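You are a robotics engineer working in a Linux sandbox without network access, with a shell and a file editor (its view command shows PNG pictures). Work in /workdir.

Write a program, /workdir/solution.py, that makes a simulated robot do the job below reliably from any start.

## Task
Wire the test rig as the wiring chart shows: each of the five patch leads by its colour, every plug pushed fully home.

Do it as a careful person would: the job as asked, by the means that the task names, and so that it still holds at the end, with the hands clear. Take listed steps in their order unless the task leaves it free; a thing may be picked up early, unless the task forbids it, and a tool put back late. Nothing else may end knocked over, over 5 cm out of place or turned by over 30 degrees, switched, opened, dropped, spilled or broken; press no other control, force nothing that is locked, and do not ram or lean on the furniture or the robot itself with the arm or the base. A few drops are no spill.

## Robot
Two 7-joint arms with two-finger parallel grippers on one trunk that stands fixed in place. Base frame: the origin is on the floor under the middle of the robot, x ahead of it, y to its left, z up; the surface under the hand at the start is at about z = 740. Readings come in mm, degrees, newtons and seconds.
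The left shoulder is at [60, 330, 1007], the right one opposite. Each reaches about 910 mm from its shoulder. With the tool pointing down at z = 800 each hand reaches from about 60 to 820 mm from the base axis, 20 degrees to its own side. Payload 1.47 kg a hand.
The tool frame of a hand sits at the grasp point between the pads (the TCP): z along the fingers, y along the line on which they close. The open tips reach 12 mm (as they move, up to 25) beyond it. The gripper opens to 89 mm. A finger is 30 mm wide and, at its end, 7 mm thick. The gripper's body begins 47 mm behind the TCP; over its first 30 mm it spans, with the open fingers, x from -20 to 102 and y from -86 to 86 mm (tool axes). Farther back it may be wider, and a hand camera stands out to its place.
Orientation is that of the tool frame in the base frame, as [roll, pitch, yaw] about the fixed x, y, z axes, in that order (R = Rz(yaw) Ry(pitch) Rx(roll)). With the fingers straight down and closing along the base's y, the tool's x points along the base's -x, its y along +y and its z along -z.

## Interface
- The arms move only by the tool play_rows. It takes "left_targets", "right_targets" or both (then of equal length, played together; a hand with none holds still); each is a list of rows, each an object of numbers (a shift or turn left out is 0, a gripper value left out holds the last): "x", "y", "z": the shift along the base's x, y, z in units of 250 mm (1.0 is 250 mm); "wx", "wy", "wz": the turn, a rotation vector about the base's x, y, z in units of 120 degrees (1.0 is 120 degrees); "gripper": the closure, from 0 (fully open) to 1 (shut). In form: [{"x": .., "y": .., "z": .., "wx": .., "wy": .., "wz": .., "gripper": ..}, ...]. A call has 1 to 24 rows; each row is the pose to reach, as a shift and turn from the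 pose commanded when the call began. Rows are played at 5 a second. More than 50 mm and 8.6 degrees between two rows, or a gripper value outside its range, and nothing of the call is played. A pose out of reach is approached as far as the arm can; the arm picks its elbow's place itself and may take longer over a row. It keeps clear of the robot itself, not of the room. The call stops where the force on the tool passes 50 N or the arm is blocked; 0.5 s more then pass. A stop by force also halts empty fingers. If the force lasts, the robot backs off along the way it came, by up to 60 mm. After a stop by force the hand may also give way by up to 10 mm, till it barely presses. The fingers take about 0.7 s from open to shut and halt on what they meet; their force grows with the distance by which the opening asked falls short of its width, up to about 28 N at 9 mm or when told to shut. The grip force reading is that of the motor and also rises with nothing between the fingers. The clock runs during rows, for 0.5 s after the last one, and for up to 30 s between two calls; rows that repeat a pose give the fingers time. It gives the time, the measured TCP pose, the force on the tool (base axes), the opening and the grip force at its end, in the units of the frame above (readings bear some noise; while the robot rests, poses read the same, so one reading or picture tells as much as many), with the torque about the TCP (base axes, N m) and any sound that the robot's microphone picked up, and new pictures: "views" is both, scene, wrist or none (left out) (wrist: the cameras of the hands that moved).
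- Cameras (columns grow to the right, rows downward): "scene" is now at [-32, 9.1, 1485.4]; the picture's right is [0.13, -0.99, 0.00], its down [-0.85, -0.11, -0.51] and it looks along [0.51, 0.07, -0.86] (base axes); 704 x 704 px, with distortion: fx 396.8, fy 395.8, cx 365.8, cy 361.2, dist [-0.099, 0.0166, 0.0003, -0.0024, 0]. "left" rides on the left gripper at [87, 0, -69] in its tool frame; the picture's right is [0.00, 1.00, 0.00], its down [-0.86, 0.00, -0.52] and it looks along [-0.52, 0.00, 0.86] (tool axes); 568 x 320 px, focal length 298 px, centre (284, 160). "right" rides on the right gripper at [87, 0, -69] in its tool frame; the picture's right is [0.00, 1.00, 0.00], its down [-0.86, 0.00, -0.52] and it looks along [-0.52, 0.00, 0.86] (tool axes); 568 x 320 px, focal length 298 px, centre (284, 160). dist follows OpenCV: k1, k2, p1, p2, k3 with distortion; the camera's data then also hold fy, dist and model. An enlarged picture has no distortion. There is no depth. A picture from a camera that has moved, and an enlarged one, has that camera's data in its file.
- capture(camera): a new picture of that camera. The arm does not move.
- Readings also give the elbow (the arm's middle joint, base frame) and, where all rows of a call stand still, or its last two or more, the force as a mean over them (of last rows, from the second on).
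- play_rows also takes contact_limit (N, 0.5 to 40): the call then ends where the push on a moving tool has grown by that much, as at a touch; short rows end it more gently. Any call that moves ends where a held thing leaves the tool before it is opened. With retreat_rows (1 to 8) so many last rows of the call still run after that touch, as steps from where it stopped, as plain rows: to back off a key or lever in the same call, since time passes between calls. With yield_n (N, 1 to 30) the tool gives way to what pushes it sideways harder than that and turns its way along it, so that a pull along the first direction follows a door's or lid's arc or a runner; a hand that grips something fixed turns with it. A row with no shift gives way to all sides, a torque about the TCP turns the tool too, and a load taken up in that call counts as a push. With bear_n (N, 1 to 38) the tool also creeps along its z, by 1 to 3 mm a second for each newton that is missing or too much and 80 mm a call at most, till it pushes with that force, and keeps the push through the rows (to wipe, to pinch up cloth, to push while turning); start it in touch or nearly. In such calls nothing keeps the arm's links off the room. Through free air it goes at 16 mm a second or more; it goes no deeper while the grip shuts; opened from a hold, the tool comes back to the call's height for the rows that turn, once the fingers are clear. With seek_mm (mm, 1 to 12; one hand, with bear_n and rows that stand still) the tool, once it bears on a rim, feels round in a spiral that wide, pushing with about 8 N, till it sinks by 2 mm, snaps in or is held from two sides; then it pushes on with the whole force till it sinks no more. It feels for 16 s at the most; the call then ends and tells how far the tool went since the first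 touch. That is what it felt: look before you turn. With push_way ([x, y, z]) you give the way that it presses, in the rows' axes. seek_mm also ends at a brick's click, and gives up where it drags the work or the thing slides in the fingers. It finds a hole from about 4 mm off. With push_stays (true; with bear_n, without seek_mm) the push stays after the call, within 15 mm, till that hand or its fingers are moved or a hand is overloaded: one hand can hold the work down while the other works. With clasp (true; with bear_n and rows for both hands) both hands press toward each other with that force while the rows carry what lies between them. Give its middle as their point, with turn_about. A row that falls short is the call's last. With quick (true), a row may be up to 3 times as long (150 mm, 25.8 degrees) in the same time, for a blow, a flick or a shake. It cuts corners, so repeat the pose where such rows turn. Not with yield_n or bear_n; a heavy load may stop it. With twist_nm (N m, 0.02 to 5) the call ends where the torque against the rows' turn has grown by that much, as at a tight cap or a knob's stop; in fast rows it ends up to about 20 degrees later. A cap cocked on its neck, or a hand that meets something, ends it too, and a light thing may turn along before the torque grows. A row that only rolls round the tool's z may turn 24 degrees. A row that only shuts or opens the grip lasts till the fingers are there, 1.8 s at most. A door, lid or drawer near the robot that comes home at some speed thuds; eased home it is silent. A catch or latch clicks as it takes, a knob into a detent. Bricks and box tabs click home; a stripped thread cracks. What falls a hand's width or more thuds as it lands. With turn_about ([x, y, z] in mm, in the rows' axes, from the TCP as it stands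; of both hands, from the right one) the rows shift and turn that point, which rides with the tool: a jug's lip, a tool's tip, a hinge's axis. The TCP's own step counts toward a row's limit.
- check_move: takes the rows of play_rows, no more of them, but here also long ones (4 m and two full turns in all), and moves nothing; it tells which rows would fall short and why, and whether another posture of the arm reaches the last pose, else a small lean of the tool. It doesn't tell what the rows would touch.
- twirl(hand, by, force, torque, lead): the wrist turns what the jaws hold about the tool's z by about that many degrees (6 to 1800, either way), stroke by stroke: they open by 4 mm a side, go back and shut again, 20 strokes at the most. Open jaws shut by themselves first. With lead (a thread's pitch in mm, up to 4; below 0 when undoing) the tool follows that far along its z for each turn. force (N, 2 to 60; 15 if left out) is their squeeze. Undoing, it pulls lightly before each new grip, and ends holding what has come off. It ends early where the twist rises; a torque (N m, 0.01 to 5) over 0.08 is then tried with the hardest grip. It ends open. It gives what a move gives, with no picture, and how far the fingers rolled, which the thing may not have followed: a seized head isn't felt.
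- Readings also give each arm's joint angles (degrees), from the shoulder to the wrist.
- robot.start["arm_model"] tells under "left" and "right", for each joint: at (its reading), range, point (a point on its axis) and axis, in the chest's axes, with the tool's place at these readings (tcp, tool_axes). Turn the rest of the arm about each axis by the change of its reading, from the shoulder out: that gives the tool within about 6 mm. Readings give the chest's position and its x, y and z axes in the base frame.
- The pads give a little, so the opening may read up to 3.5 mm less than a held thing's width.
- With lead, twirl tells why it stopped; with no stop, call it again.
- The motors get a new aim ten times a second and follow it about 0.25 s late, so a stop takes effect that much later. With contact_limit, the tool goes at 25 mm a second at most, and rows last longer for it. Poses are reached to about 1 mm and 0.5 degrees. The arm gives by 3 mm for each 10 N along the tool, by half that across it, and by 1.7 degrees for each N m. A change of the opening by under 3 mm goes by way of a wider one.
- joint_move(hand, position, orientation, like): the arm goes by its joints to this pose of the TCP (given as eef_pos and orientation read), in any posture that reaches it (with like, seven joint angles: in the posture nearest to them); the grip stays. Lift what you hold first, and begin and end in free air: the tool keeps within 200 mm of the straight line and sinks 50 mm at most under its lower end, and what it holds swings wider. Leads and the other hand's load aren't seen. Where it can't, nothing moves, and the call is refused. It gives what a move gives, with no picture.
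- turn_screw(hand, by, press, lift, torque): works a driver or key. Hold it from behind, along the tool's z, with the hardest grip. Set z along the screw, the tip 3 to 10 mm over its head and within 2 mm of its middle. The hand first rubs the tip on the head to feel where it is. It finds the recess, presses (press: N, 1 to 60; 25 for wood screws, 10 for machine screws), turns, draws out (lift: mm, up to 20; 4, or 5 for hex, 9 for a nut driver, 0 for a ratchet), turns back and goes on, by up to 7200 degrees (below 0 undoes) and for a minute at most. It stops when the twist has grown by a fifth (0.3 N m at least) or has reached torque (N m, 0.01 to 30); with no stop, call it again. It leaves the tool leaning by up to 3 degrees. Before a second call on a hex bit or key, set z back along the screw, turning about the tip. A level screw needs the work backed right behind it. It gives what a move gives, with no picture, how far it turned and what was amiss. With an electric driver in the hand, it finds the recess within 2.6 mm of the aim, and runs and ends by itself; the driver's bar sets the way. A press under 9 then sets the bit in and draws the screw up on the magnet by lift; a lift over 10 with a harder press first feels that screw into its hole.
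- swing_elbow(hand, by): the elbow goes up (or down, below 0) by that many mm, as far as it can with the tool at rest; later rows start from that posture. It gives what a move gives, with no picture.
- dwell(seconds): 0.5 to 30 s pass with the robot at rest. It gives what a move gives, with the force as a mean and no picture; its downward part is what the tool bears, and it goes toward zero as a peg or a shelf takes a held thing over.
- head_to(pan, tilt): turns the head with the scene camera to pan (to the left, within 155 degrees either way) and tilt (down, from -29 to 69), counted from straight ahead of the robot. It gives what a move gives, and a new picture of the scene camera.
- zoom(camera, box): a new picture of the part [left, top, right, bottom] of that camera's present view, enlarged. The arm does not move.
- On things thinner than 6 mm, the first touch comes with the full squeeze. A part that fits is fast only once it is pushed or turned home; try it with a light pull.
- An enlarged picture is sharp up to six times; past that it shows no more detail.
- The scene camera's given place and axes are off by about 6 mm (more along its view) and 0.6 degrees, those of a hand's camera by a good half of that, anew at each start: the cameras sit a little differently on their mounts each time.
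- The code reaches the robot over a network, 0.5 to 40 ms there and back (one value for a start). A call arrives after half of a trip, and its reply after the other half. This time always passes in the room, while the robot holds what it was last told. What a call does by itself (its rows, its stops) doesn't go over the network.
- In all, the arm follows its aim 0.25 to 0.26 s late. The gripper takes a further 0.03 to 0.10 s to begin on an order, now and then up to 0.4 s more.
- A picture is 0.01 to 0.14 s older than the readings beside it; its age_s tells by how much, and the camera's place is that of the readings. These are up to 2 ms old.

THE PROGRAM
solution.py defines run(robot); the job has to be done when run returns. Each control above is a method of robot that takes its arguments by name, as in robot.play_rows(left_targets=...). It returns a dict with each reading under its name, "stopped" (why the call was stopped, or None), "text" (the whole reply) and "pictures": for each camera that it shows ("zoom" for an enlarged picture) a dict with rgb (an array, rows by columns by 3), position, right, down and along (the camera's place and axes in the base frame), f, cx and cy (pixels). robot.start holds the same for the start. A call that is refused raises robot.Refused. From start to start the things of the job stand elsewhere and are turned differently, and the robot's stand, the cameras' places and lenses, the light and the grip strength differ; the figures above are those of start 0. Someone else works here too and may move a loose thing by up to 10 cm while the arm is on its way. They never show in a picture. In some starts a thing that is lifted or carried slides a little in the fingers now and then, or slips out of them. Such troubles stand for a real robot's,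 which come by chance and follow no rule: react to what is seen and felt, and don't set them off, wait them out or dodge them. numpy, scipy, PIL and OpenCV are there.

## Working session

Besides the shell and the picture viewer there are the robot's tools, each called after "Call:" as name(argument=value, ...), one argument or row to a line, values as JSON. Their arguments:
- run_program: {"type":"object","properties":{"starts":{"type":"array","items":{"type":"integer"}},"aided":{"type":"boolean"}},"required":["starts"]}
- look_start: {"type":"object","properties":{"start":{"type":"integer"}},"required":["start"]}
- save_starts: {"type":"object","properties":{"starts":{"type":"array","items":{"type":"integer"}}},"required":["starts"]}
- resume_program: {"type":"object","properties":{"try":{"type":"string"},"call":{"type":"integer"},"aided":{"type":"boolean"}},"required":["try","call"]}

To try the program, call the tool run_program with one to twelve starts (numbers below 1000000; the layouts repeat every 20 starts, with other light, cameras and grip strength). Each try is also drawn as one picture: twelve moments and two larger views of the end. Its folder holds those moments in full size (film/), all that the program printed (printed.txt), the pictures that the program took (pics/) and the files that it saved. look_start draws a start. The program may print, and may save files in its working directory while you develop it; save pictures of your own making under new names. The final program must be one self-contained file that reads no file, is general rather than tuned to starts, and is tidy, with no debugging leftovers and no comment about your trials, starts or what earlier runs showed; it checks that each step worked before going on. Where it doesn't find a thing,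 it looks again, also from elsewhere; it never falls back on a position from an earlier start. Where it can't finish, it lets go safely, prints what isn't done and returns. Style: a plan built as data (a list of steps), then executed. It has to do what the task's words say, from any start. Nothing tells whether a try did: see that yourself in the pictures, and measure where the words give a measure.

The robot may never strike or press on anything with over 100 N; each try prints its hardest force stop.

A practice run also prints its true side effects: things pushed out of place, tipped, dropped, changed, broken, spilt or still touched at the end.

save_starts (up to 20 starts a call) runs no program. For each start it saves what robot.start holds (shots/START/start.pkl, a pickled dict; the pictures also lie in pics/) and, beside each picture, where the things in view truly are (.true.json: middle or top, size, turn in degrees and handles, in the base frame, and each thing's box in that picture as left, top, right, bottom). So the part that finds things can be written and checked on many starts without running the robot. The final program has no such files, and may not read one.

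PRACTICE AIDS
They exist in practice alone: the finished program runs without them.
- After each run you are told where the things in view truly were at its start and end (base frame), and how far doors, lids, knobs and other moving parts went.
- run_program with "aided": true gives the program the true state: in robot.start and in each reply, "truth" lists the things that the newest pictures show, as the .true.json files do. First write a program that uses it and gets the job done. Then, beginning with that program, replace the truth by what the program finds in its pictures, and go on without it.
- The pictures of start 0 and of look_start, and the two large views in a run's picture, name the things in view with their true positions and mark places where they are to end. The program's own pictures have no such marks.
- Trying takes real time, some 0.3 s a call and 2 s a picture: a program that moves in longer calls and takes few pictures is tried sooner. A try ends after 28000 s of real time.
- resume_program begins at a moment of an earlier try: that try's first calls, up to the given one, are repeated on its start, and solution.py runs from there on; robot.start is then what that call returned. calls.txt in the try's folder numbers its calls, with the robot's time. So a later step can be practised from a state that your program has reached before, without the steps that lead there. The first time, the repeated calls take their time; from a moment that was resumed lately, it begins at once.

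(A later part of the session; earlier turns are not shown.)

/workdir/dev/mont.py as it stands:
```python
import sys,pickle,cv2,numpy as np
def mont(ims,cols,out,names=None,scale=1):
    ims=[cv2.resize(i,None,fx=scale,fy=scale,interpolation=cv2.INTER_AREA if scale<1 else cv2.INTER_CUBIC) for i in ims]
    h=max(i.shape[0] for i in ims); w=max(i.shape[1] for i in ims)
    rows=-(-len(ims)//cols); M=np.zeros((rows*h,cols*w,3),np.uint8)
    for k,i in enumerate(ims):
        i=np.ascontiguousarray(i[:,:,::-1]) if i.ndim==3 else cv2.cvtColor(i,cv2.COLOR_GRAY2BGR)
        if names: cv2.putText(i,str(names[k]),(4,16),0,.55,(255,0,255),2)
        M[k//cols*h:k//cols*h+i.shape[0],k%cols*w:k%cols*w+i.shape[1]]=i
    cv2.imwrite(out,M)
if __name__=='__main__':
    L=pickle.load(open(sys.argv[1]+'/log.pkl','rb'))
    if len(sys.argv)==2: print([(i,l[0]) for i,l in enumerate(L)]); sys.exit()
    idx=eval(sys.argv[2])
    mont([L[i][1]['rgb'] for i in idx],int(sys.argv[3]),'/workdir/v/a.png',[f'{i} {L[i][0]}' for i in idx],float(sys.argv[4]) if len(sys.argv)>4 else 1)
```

View /workdir/v/a.png

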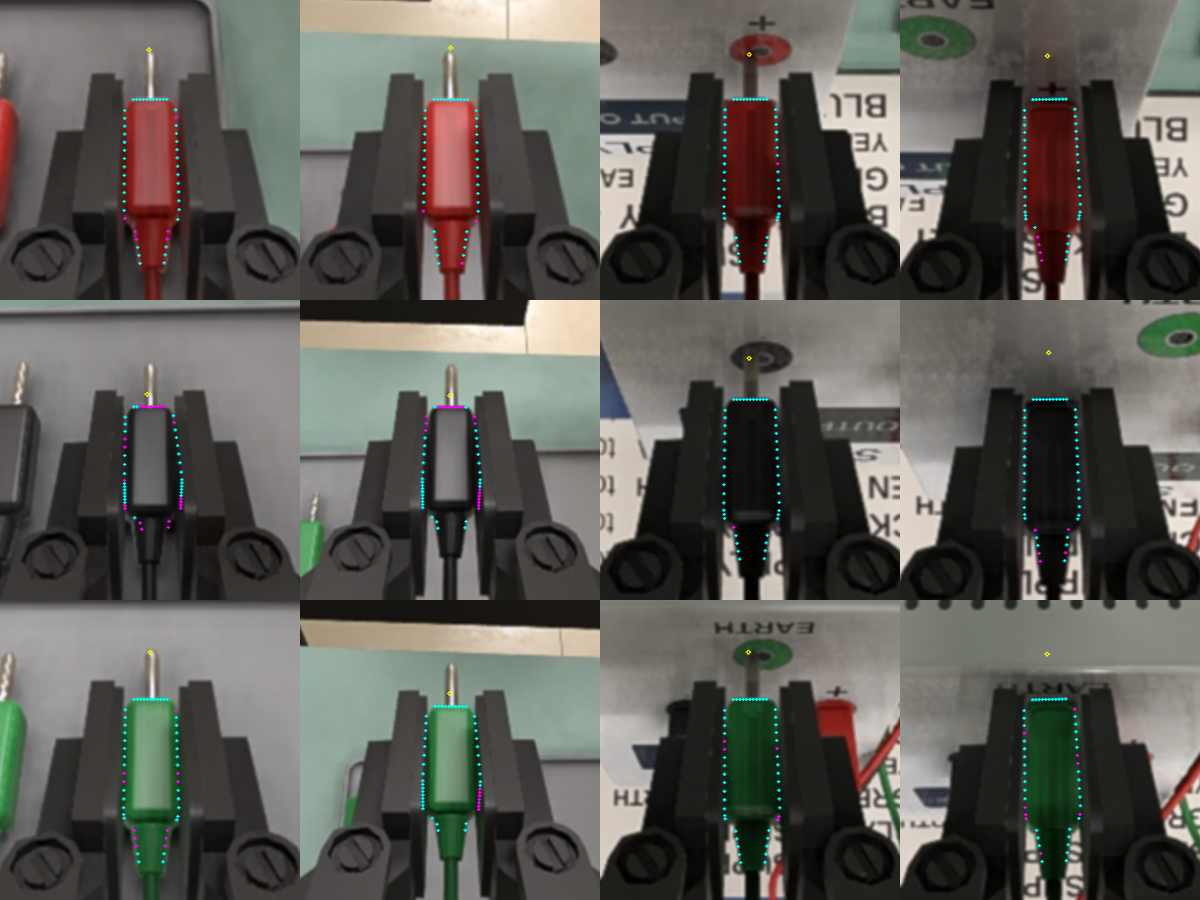

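```bash
cd /workdir; cat > dev/t3.py <<'EOF'
from viz import *
L=pickle.load(open('runs/002_start0/log.pkl','rb'))
for i in (2,3,4,19): p=L[i][1]; print(i,p['position'],p['along'],p['f'],p['cx'],p['cy'],p['rgb'].shape)
L4=pickle.load(open('runs/004_start0/log.pkl','rb'))
for i in (4,6,8,10): p=L4[i][1]; print(i,L4[i][0],p['position'],p['along'],p['f'],p['cx'],p['cy'],p['rgb'].shape)
mont([L[4][1]['rgb'],L4[6][1]['rgb'],L4[20][1]['rgb'],L4[34][1]['rgb']],2,'v/a.png',None,1.6)
EOF
python3 dev/t3.py
```

```text
2 [311.6 465.5 928.9] [ 5.174e-01 -7.000e-04 -8.558e-01] 298.1 284.0 160.0 (320, 568, 3)
3 [294.9 446.2 871.3] [ 0.5163  0.     -0.8564] 298.1 284.0 160.0 (320, 568, 3)
4 [294.8 446.2 871.2] [ 5.162e-01 -1.000e-04 -8.565e-01] 476.9 282.4 256.0 (320, 568, 3)
19 [ 350.    98.3 1009.9] [-1.000e-04  9.997e-01  2.260e-02] 298.1 284.0 160.0 (320, 568, 3)
4 lifted [ -32.     9.1 1485.4] [ 0.5075  0.0663 -0.8591] 948.4 604.1 432.5 (704, 704, 3)
6 above [328.5 209.2 890.5] [ 0.8276  0.0021 -0.5613] 1192.3 284.0 160.0 (320, 568, 3)
8 above [ -32.1    9.2 1485.4] [ 0.5075  0.0663 -0.8591] 948.4 604.1 432.5 (704, 704, 3)
10 in [326.9 212.4 868. ] [ 8.515e-01 -2.000e-04 -5.245e-01] 1192.3 284.0 160.0 (320, 568, 3)
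```

View /workdir/v/a.png

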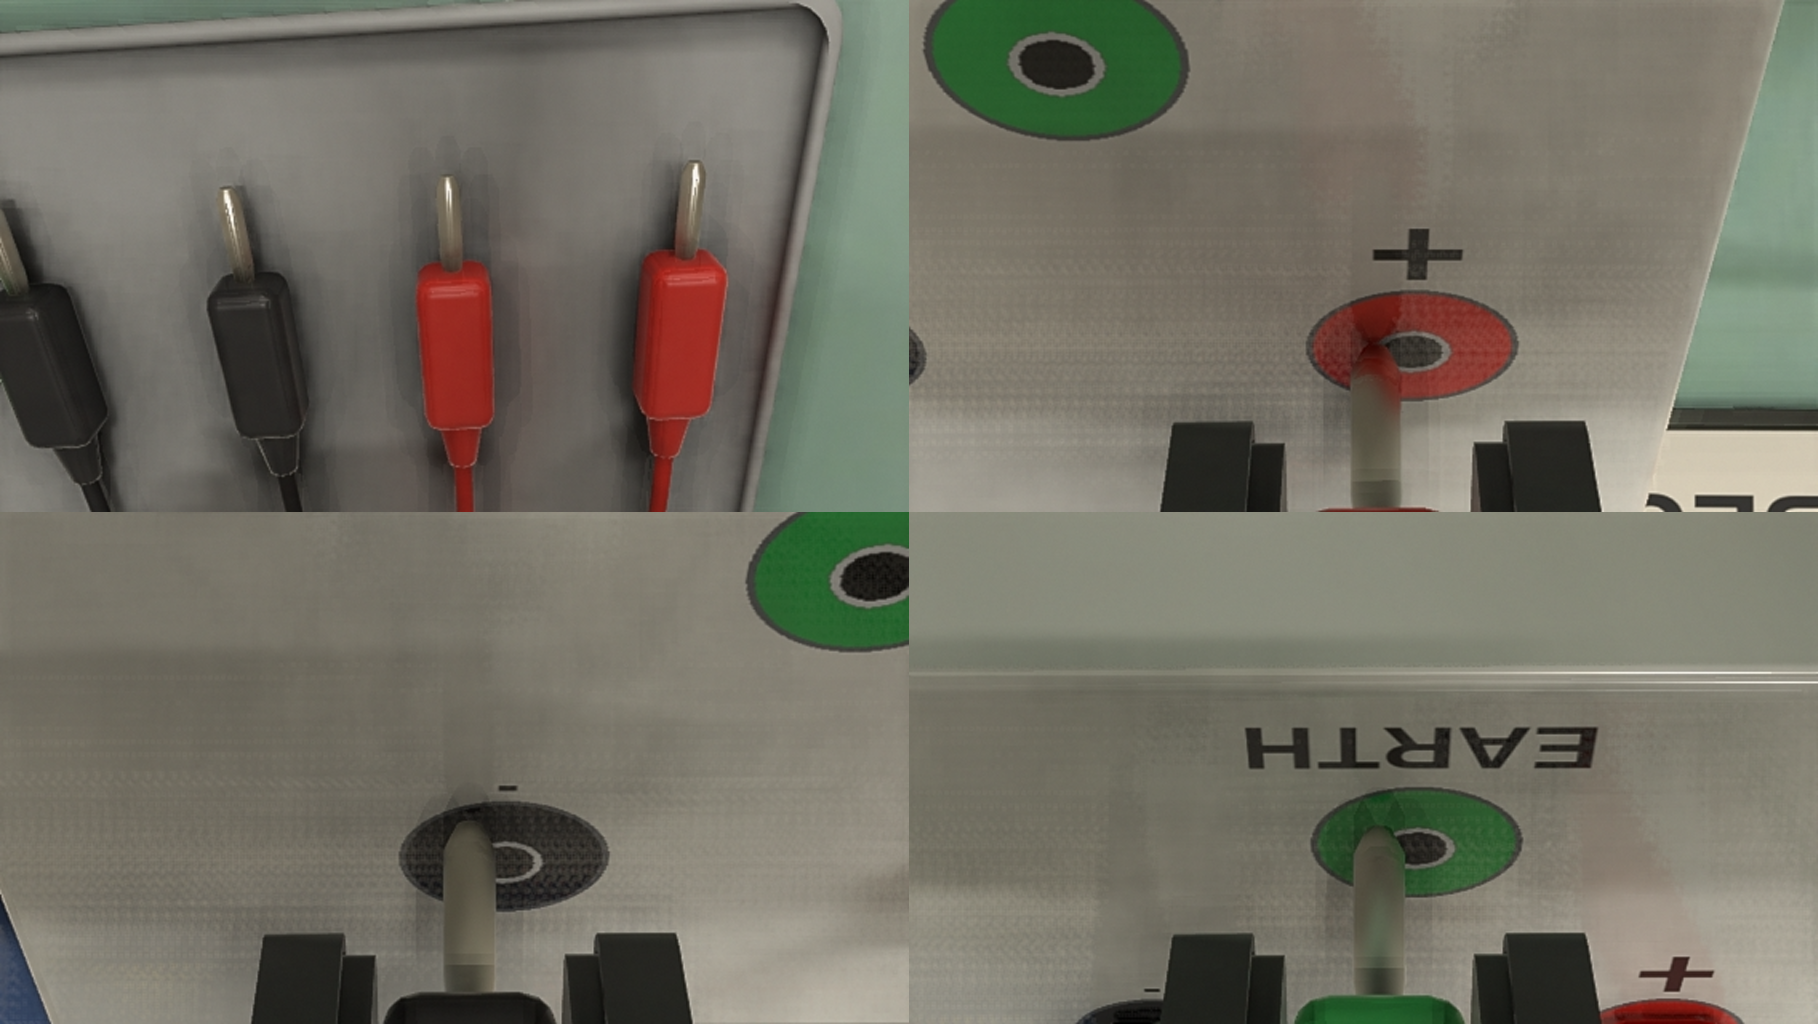

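```bash
cd /workdir; python3 - <<'EOF'
import pickle
for s in range(20):
    S=pickle.load(open(f'shots/{s}/start.pkl','rb'))
    print(s,[(k,round(p['f']),'dist' in p) for k,p in S['pictures'].items()],S['left_eef_pos'],S['right_eef_pos'],S['left_orientation'],S['head pan, tilt'])
print(S.keys()); print(S['pictures']['left'].keys())
print([(j['at'],j['range']) for j in S['arm_model']['left']['joints']] if 'joints' in S['arm_model']['left'] else S['arm_model']['left'])
EOF
cat runs/005_start0/printed.txt | cut -c1-330 | head -60
```

```text
0 [('scene', 397, True), ('right', 298, False), ('left', 298, False)] [431.8, 307.3, 1056.3] [458.4, -63.7, 1045.6] [-180.0, 0.0, 180.0] [7.4, 59.2]
1 [('scene', 399, True), ('right', 298, False), ('left', 298, False)] [436.5, 331.3, 1014.7] [447.8, -116.4, 1026.7] [-180.0, 0.0, -180.0] [4.0, 60.6]
2 [('scene', 324, True), ('right', 298, False), ('left', 298, False)] [381.4, 353.9, 1100.6] [462.1, -23.5, 1071.1] [-180.0, 0.0, 179.9] [14.4, 61.6]
3 [('scene', 419, True), ('right', 298, False), ('left', 298, False)] [408.9, 216.5, 1052.1] [376.7, -107.7, 1074.2] [-180.0, 0.0, 180.0] [2.5, 52.3]
4 [('scene', 358, True), ('right', 298, False), ('left', 298, False)] [338.9, 196.2, 1113.0] [388.6, -46.7, 1062.2] [-180.0, 0.0, 180.0] [8.6, 57.7]
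5 [('scene', 421, True), ('right', 298, False), ('left', 298, False)] [389.1, 250.2, 1091.3] [527.1, -94.3, 1009.5] [180.0, 0.1, 180.0] [2.9, 68.8]
6 [('scene', 371, True), ('right', 298, False), ('left', 298, False)] [449.1, 249.3, 1005.9] [448.6, -113.3, 1003.5] [-180.0, 0.0, -180.0] [4.5, 60.3]
7 [('scene', 396, True), ('right', 298, False), ('left', 298, False)] [421.2, 191.6, 1079.1] [364.9, -142.5, 1110.6] [-180.0, 0.0, 179.9] [-3.4, 60.2]
8 [('scene', 386, True), ('right', 298, False), ('left', 298, False)] [387.0, 253.4, 1089.6] [382.3, -84.4, 1102.5] [-180.0, 0.1, -180.0] [4.5, 66.0]
9 [('scene', 325, True), ('right', 298, False), ('left', 298, False)] [412.2, 210.4, 1018.3] [379.6, -95.8, 1088.1] [180.0, 0.1, 180.0] [0.7, 57.5]
10 [('scene', 322, True), ('right', 298, False), ('left', 298, False)] [406.5, 221.3, 1040.5] [412.1, -210.6, 1064.7] [-180.0, 0.0, -180.0] [-5.2, 60.5]
11 [('scene', 377, True), ('right', 298, False), ('left', 298, False)] [385.7, 256.0, 1081.0] [443.4, -133.2, 1024.3] [-180.0, 0.0, 180.0] [3.9, 60.8]
12 [('scene', 341, True), ('right', 298, False), ('left', 298, False)] [483.5, 253.4, 1012.1] [444.4, -129.8, 1047.8] [180.0, 0.0, 180.0] [-0.5, 55.2]
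13 [('scene', 400, True), ('right', 298, False), ('left', 298, False)] [390.1, 248.8, 1075.8] [379.4, -96.9, 1076.5] [180.0, 0.1, -180.0] [6.4, 64.9]
14 [('scene', 392, True), ('right', 298, False), ('left', 298, False)] [373.1, 118.6, 1095.7] [370.1, -127.7, 1093.9] [180.0, 0.0, -180.0] [-4.3, 60.0]
15 [('scene', 415, True), ('right', 298, False), ('left', 298, False)] [439.8, 302.9, 1018.9] [438.3, -148.0, 1050.7] [-180.0, 0.0, 180.0] [2.7, 54.2]
16 [('scene', 385, True), ('right', 298, False), ('left', 298, False)] [412.1, 211.0, 1047.0] [446.7, -120.6, 1006.4] [180.0, 0.1, -180.0] [1.3, 60.9]
17 [('scene', 392, True), ('right', 298, False), ('left', 298, False)] [381.6, 86.2, 1070.0] [425.4, -182.6, 1050.3] [-180.0, 0.0, 179.9] [-8.5, 48.9]
18 [('scene', 419, True), ('right', 298, False), ('left', 298, False)] [393.4, 243.5, 1081.3] [438.9, -146.5, 1017.1] [-180.0, 0.0, -180.0] [3.6, 49.8]
19 [('scene', 368, True), ('right', 298, False), ('left', 298, False)] [490.4, 309.7, 1044.0] [443.4, -132.1, 1062.1] [180.0, 0.0, 180.0] [5.0, 64.5]
dict_keys(['stopped', 'text', 'clock', 'left_eef_pos', 'left_orientation', 'left_contact_force', 'left_torque', 'left_width', 'left_finger_force', 'left_joint angles', 'left_elbow', 'right_eef_pos', 'right_orientation', 'right_contact_force', 'right_torque', 'right_width', 'right_finger_force', 'right_joint angles', 'right_elbow', 'chest position', 'chest axes', 'head pan, tilt', 'pictures', 'arm_model'])
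dict_keys(['position', 'right', 'down', 'along', 'f', 'cx', 'cy', 'age_s', 'rgb'])
{'at': [72.93, -21.73, -59.95, 113.74, -19.14, 78.18, -161.08], 'range': [[-175.0, 175.0], [-116.0, 118.0], [-175.0, 175.0], [-3.0, 181.0], [-175.0, 175.0], [-95.0, 178.0], [-175.0, 175.0]], 'point': [[60.0, 330.0, 0.0], [60.0, 330.0, 0.0], [28.2, 433.7, 272.2], [78.8, 423.7, 281.9], [418.4, 334.3, 283.6], [418.4, 334.3, 283.6], [490.3, 309.7, 186.7]], 'axis': [[0.0, 0.0, -1.0], [0.956, 0.2935, 0.0], [0.1087, -0.354, -0.9289], [0.2427, 0.9156, -0.3205], [-0.9262, 0.317, 0.2043], [0.3239, 0.9461, 0.0005], [-0.0006, -0.0003, 1.0]], 'slides': [False, False, False, False, False, False, False], 'tcp': [490.4, 309.7, 36.9], 'tool_axes': [[-1.0, -0.0004, -0.0006], [-0.0004, 1.0, 0.0003], [0.0006, 0.0003, -1.0]]}
{'name': 'red banana plug', 'centre': [352.0, 485.0, 751.0], 'size': [13.0, 13.0, 56.0], 'yaw': -87.0, 'tilt': 90, 'foot_top_z': [745.0, 758.0]}
 9.4 [373.3, 486.0, 774.7] [-179.7, -57.9, -177.3] F [-0.3, -0.3, 1.9] w 28.7 0.0 q [115, -67, -118, 96, -46, 116, -158] stopped in row 3 (left hand): the force on the tool changed by as much as was asked; the commanded pose now lies on the row's line, as far along as the tool got
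 11.1 [373.3, 486.0, 774.7] [-179.7, -57.9, -177.3] F [0.1, 0.16, 0.06] w 12.6 28.1 q [115, -67, -118, 96, -46, 116, -158] 
  T lift1 [([450.0, 483.0, 792.0], None, None, [[379.0, 448.0, 753.0], [513.0, 491.0, 776.0], [506.0, 511.0, 790.0], [376.0, 487.0, 850.0]]), ([349.0, 486.0, 850.0], -87.0, 90, None), ([353.0, 443.0, 753.0], -80.0, 90, None)]
 16.8 [343.2, 465.0, 1062.0] [180.0, 32.1, -179.7] F [0.04, 0.1, -0.31] w 12.6 28.2 q [40, -90, -39, 150, -53, 82, -161] 
  T lift2 [([417.0, 479.0, 990.0], None, None, [[366.0, 465.0, 1068.0], [431.0, 478.0, 850.0], [432.0, 497.0, 994.0], [366.0, 465.0, 1068.0]]), ([366.0, 465.0, 1041.0], -90.0, 1, None), ([431.0, 480.0, 814.0], 73.0, 3, None)]
 22.0 [301.8, 121.9, 1061.7] [179.8, 32.1, 179.9] F [0.15, -0.33, -0.31] w 12.6 27.8 q [56, -49, 2, 149, -28, 64, -114] 
  T over [([381.0, 117.0, 992.0], None, None, [[402.0, 83.0, 849.0], [399.0, 135.0, 985.0], [325.0, 122.0, 1067.0], [325.0, 122.0, 1067.0]]), ([325.0, 122.0, 1040.0], -90.0, 1, None), ([403.0, 77.0, 823.0], 67.0, 13, None)]
  T down1 [([386.0, 131.0, 979.0], None, None, [[406.0, 93.0, 846.0], [412.0, 159.0, 976.0], [322.0, 122.0, 1037.0], [322.0, 122.0, 1037.0]]), ([322.0, 122.0, 1011.0], -90.0, 1, None), ([405.0, 83.0, 821.0], 67.0, 22, None)]
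  T down2 [([388.0, 145.0, 961.0], None, None, [[409.0, 106.0, 839.0], [414.0, 182.0, 963.0], [323.0, 121.0, 1009.0], [323.0, 121.0, 1009.0]]), ([322.0, 121.0, 982.0], -90.0, 1, None), ([406.0, 89.0, 818.0], 65.0, 37, None)]
  T down3 [([368.0, 161.0, 929.0], None, None, [[392.0, 117.0, 821.0], [378.0, 207.0, 929.0], [378.0, 207.0, 929.0], [323.0, 123.0, 977.0]]), ([323.0, 123.0, 951.0], -90.0, 1, None), ([398.0, 94.0, 809.0], 81.0, 63, None)]
  T down4 [([397.0, 155.0, 916.0], None, None, [[420.0, 105.0, 820.0], [426.0, 196.0, 916.0], [413.0, 195.0, 938.0], [324.0, 123.0, 947.0]]), ([324.0, 123.0, 920.0], -90.0, 1, None), ([411.0, 82.0, 808.0], 47.0, 65, None)]
 29.8 [437.7, 211.4, 894.3] [179.7, 32.0, 179.9] F [0.5, 0.6, 0.3] w 12.6 28.0 q [32, -22, -18, 160, -58, 16, -113] 
  T near [([459.0, 155.0, 853.0], None, None, [[374.0, 83.0, 772.0], [504.0, 180.0, 883.0], [461.0, 212.0, 900.0], [374.0, 83.0, 772.0]]), ([461.0, 211.0, 873.0], -90.0, 1, None), ([356.0, 69.0, 757.0], 14.0, 55, None)]
 31.6 [437.1, 213.4, 867.8] [-179.8, 32.0, -179.8] F [0.9, 0.3, -0.3] w 12.6 28.3 q [26, -15, -15, 160, -70, 10, -102] 
 33.0 [437.7, 212.0, 864.2] [-179.8, 32.1, -179.8] F [0.6, -1.0, 1.2] w 12.6 27.5 q [25, -14, -14, 159, -72, 9, -100] stopped in row 3 (left hand): the force on the tool changed by as much as was asked; the commanded pose now lies on the row's line, as far along as the tool got
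seek 39.2 [433.8, 212.4, 846.3] [-179.2, 36.2, 179.7] F [-1.03, 0.06, 7.86] w 13.4 27.5 q [22, -10, -12, 156, -107, 7, -66] the left tool went since the first touch: [-3.7, 0.3, -17.4] | heard: snap | stopped in row 3 (left hand): it sank and bears again, or is held from two sides; the commanded pose is now the measured one
home [437.27688252 212.         846.99101559]
  T out [([465.0, 149.0, 834.0], None, None, [[372.0, 88.0, 776.0], [519.0, 160.0, 841.0], [458.0, 212.0, 864.0], [372.0, 88.0, 776.0]]), ([458.0, 212.0, 827.0], -91.0, 1, None), ([354.0, 77.0, 759.0], -37.0, 51, None)]
  T after [([465.0, 149.0, 834.0], None, None, [[372.0, 88.0, 776.0], [519.0, 160.0, 841.0], [458.0, 212.0, 864.0], [372.0, 88.0, 776.0]]), ([458.0, 212.0, 827.0], -91.0, 1, None), ([354.0, 77.0, 759.0], -37.0, 51, None)]
{'name': 'yellow banana plug', 'centre': [319.0, -253.0, 751.0], 'size': [13.0, 13.0, 56.0], 'yaw': -94.0, 'tilt': 90, 'foot_top_z': [745.0, 758.0]}
 52.9 [339.2, -256.1, 772.9] [-179.7, -57.7, 176.0] F [-0.24, -0.03, -0.01] w 13.5 27.3 q [126, -72, -111, 112, -34, 101, -130] 
  T lift1 [([417.0, -252.0, 792.0], None, None, [[473.0, -280.0, 791.0], [478.0, -258.0, 779.0], [345.0, -221.0, 752.0], [345.0, -253.0, 852.0]]), ([319.0, -214.0, 752.0], -104.0, 90, None), ([318.0, -252.0, 852.0], -93.0, 90, None)]
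 58.6 [308.5, -235.9, 1062.0] [179.9, 31.4, -179.7] F [0.06, 0.11, -0.22] w 12.8 28.0 q [80, -77, -20, 155, -49, 90, -112] 
  T lift2 [([380.0, -250.0, 988.0], None, None, [[395.0, -268.0, 991.0], [394.0, -262.0, 965.0], [331.0, -236.0, 1067.0], [331.0, -236.0, 1067.0]]), ([387.0, -252.0, 812.0], 108.0, 5, None), ([329.0, -236.0, 1041.0], -90.0, 3, None)]
 62.3 [301.8, -31.8, 1062.8] [-179.9, 32.2, -180.0] F [0.03, 0.25, -0.43] w 12.8 27.6 q [91, -33, -19, 136, -44, 72, -93] 
  T over [([378.0, -44.0, 988.0], None, None, [[391.0, -60.0, 991.0], [399.0, -39.0, 849.0], [324.0, -32.0, 1069.0], [324.0, -32.0, 1069.0]]), ([399.0, -40.0, 812.0], 104.0, 1, None), ([323.0, -32.0, 1042.0], -90.0, 3, None)]
  T down1 [([382.0, -49.0, 975.0], None, None, [[405.0, -74.0, 982.0], [399.0, -39.0, 834.0], [321.0, -32.0, 1038.0], [321.0, -32.0, 1038.0]]), ([399.0, -39.0, 807.0], 109.0, 0, None), ([320.0, -32.0, 1011.0], -90.0, 3, None)]
  T down2 [([393.0, -48.0, 965.0], None, None, [[430.0, -73.0, 979.0], [431.0, -68.0, 962.0], [322.0, -33.0, 1007.0], [322.0, -33.0, 1007.0]]), ([399.0, -39.0, 808.0], 124.0, 6, None), ([321.0, -33.0, 980.0], -90.0, 3, None)]
  T down3 [([404.0, -44.0, 954.0], None, None, [[448.0, -63.0, 977.0], [451.0, -54.0, 952.0], [323.0, -31.0, 979.0], [323.0, -31.0, 979.0]]), ([401.0, -37.0, 808.0], 147.0, 19, None), ([321.0, -32.0, 952.0], -90.0, 3, None)]
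  T down4 [([407.0, -24.0, 939.0], None, None, [[322.0, -32.0, 949.0], [455.0, -27.0, 969.0], [453.0, -12.0, 937.0], [322.0, -32.0, 949.0]]), ([401.0, -35.0, 807.0], 174.0, 31, None), ([321.0, -32.0, 922.0], -90.0, 3, None)]
 70.4 [440.7, -122.6, 872.9] [180.0, 32.4, -179.8] F [0.1, 0.3, 0.1] w 12.8 27.7 q [76, -12, -47, 150, -72, 24, -88] 
  T near [([476.0, -76.0, 848.0], None, None, [[515.0, -104.0, 889.0], [528.0, -67.0, 836.0], [383.0, -39.0, 781.0], [383.0, -39.0, 781.0]]), ([365.0, -37.0, 761.0], -142.0, 43, None), ([462.0, -122.0, 852.0], -90.0, 2, None)]
 72.3 [439.7, -122.8, 847.6] [180.0, 31.9, -179.9] F [0.4, 0.0, -0.8] w 12.8 28.1 q [75, -6, -48, 150, -76, 18, -83] 
 73.6 [438.8, -121.4, 844.4] [180.0, 31.9, -179.8] F [-0.1, 0.1, 0.1] w 12.8 28.0 q [75, -5, -47, 150, -77, 18, -82] stopped in row 3 (right hand): the force on the tool changed by as much as was asked; the commanded pose now lies on the row's line, as far along as the tool got
seek 79.0 [438.0, -123.6, 826.8] [-179.9, 35.2, 178.5] F [-1.53, -0.07, 8.41] w 12.8 27.7 q [75, 0, -46, 149, -90, 17, -64] the right tool went since the first touch: [-1.0, -1.8, -17.0] | heard: snap | stopped in row 3 (right hand): it sank and bears again, or is held from two sides; the commanded pose is now the measured one
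home [ 439.27688252 -122.          826.99101559]
pull3 80.5 [438.0, -123.6, 826.8] [-180.0, 35.1, 178.6] F [1.25, 1.45, -3.31] w 12.8 28.4 q [75, 0, -46, 149, -90, 17, -65] 
  T pull [([476.0, -79.0, 835.0], None, None, [[516.0, -114.0, 865.0], [536.0, -71.0, 836.0], [383.0, -39.0, 781.0], [383.0, -39.0, 781.0]]), ([365.0, -36.0, 761.0], -132.0, 42, None), ([460.0, -124.0, 807.0], -91.0, 0, None)]
pull6 82.1 [438.2, -123.6, 826.9] [-180.0, 34.9, 178.5] F [0.44, 1.13, -6.45] w 12.8 27.9 q [74, 0, -46, 149, -90, 17, -65] 
  T pull [([476.0, -79.0, 835.0], None, None, [[516.0, -114.0, 865.0], [536.0, -70.0, 836.0], [383.0, -39.0, 781.0], [383.0, -39.0, 781.0]]), ([365.0, -36.0, 761.0], -132.0, 42, None), ([460.0, -124.0, 807.0], -91.0, 0, None)]
pull9 83.6 [438.0, -123.5, 827.6] [-180.0, 34.7, 178.5] F [-0.37, 1.12, -8.91] w 12.8 28.2 q [74, 0, -46, 149, -89, 17, -66] 
  T pull [([476.0, -79.0, 835.0], None, None, [[516.0, -114.0, 865.0], [536.0, -70.0, 836.0], [383.0, -39.0, 781.0], [383.0, -39.0, 781.0]]), ([365.0, -36.0, 761.0], -132.0, 42, None), ([460.0, -124.0, 808.0], -91.0, 1, None)]
pull12 85.1 [438.3, -123.5, 833.5] [180.0, 34.8, 178.4] F [-1.9, 0.32, -7.48] w 12.8 28.3 q [74, -2, -46, 149, -87, 18, -68] 
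  T pull [([476.0, -78.0, 837.0], None, None, [[516.0, -113.0, 869.0], [535.0, -71.0, 837.0], [383.0, -39.0, 781.0], [383.0, -39.0, 781.0]]), ([365.0, -36.0, 761.0], -132.0, 42, None), ([460.0, -124.0, 813.0], -92.0, 0, None)]
seek 94.0 [435.8, -124.0, 823.5] [179.8, 43.5, 178.9] F [-2.22, -0.01, 9.17] w 13.3 27.5 q [75, 0, -42, 150, -110, 24, -42] the right tool went since the first touch: [-2.6, -0.5, -8.5] | stopped in row 3 (right hand): it sank and bears again, or is held from two sides; the commanded pose is now the measured one
  T out [([476.0, -70.0, 831.0], None, None, [[459.0, -124.0, 844.0], [512.0, -103.0, 858.0], [524.0, -44.0, 823.0], [382.0, -43.0, 782.0]]), ([364.0, -43.0, 761.0], -109.0, 42, None), ([460.0, -124.0, 807.0], -91.0, 1, None)]
  T after [([476.0, -70.0, 831.0], None, None, [[459.0, -124.0, 844.0], [512.0, -103.0, 858.0], [524.0, -44.0, 823.0], [382.0, -43.0, 782.0]]), ([364.0, -43.0, 761.0], -109.0, 42, None), ([460.0, -124.0, 807.0], -91.0, 1, None)]
```

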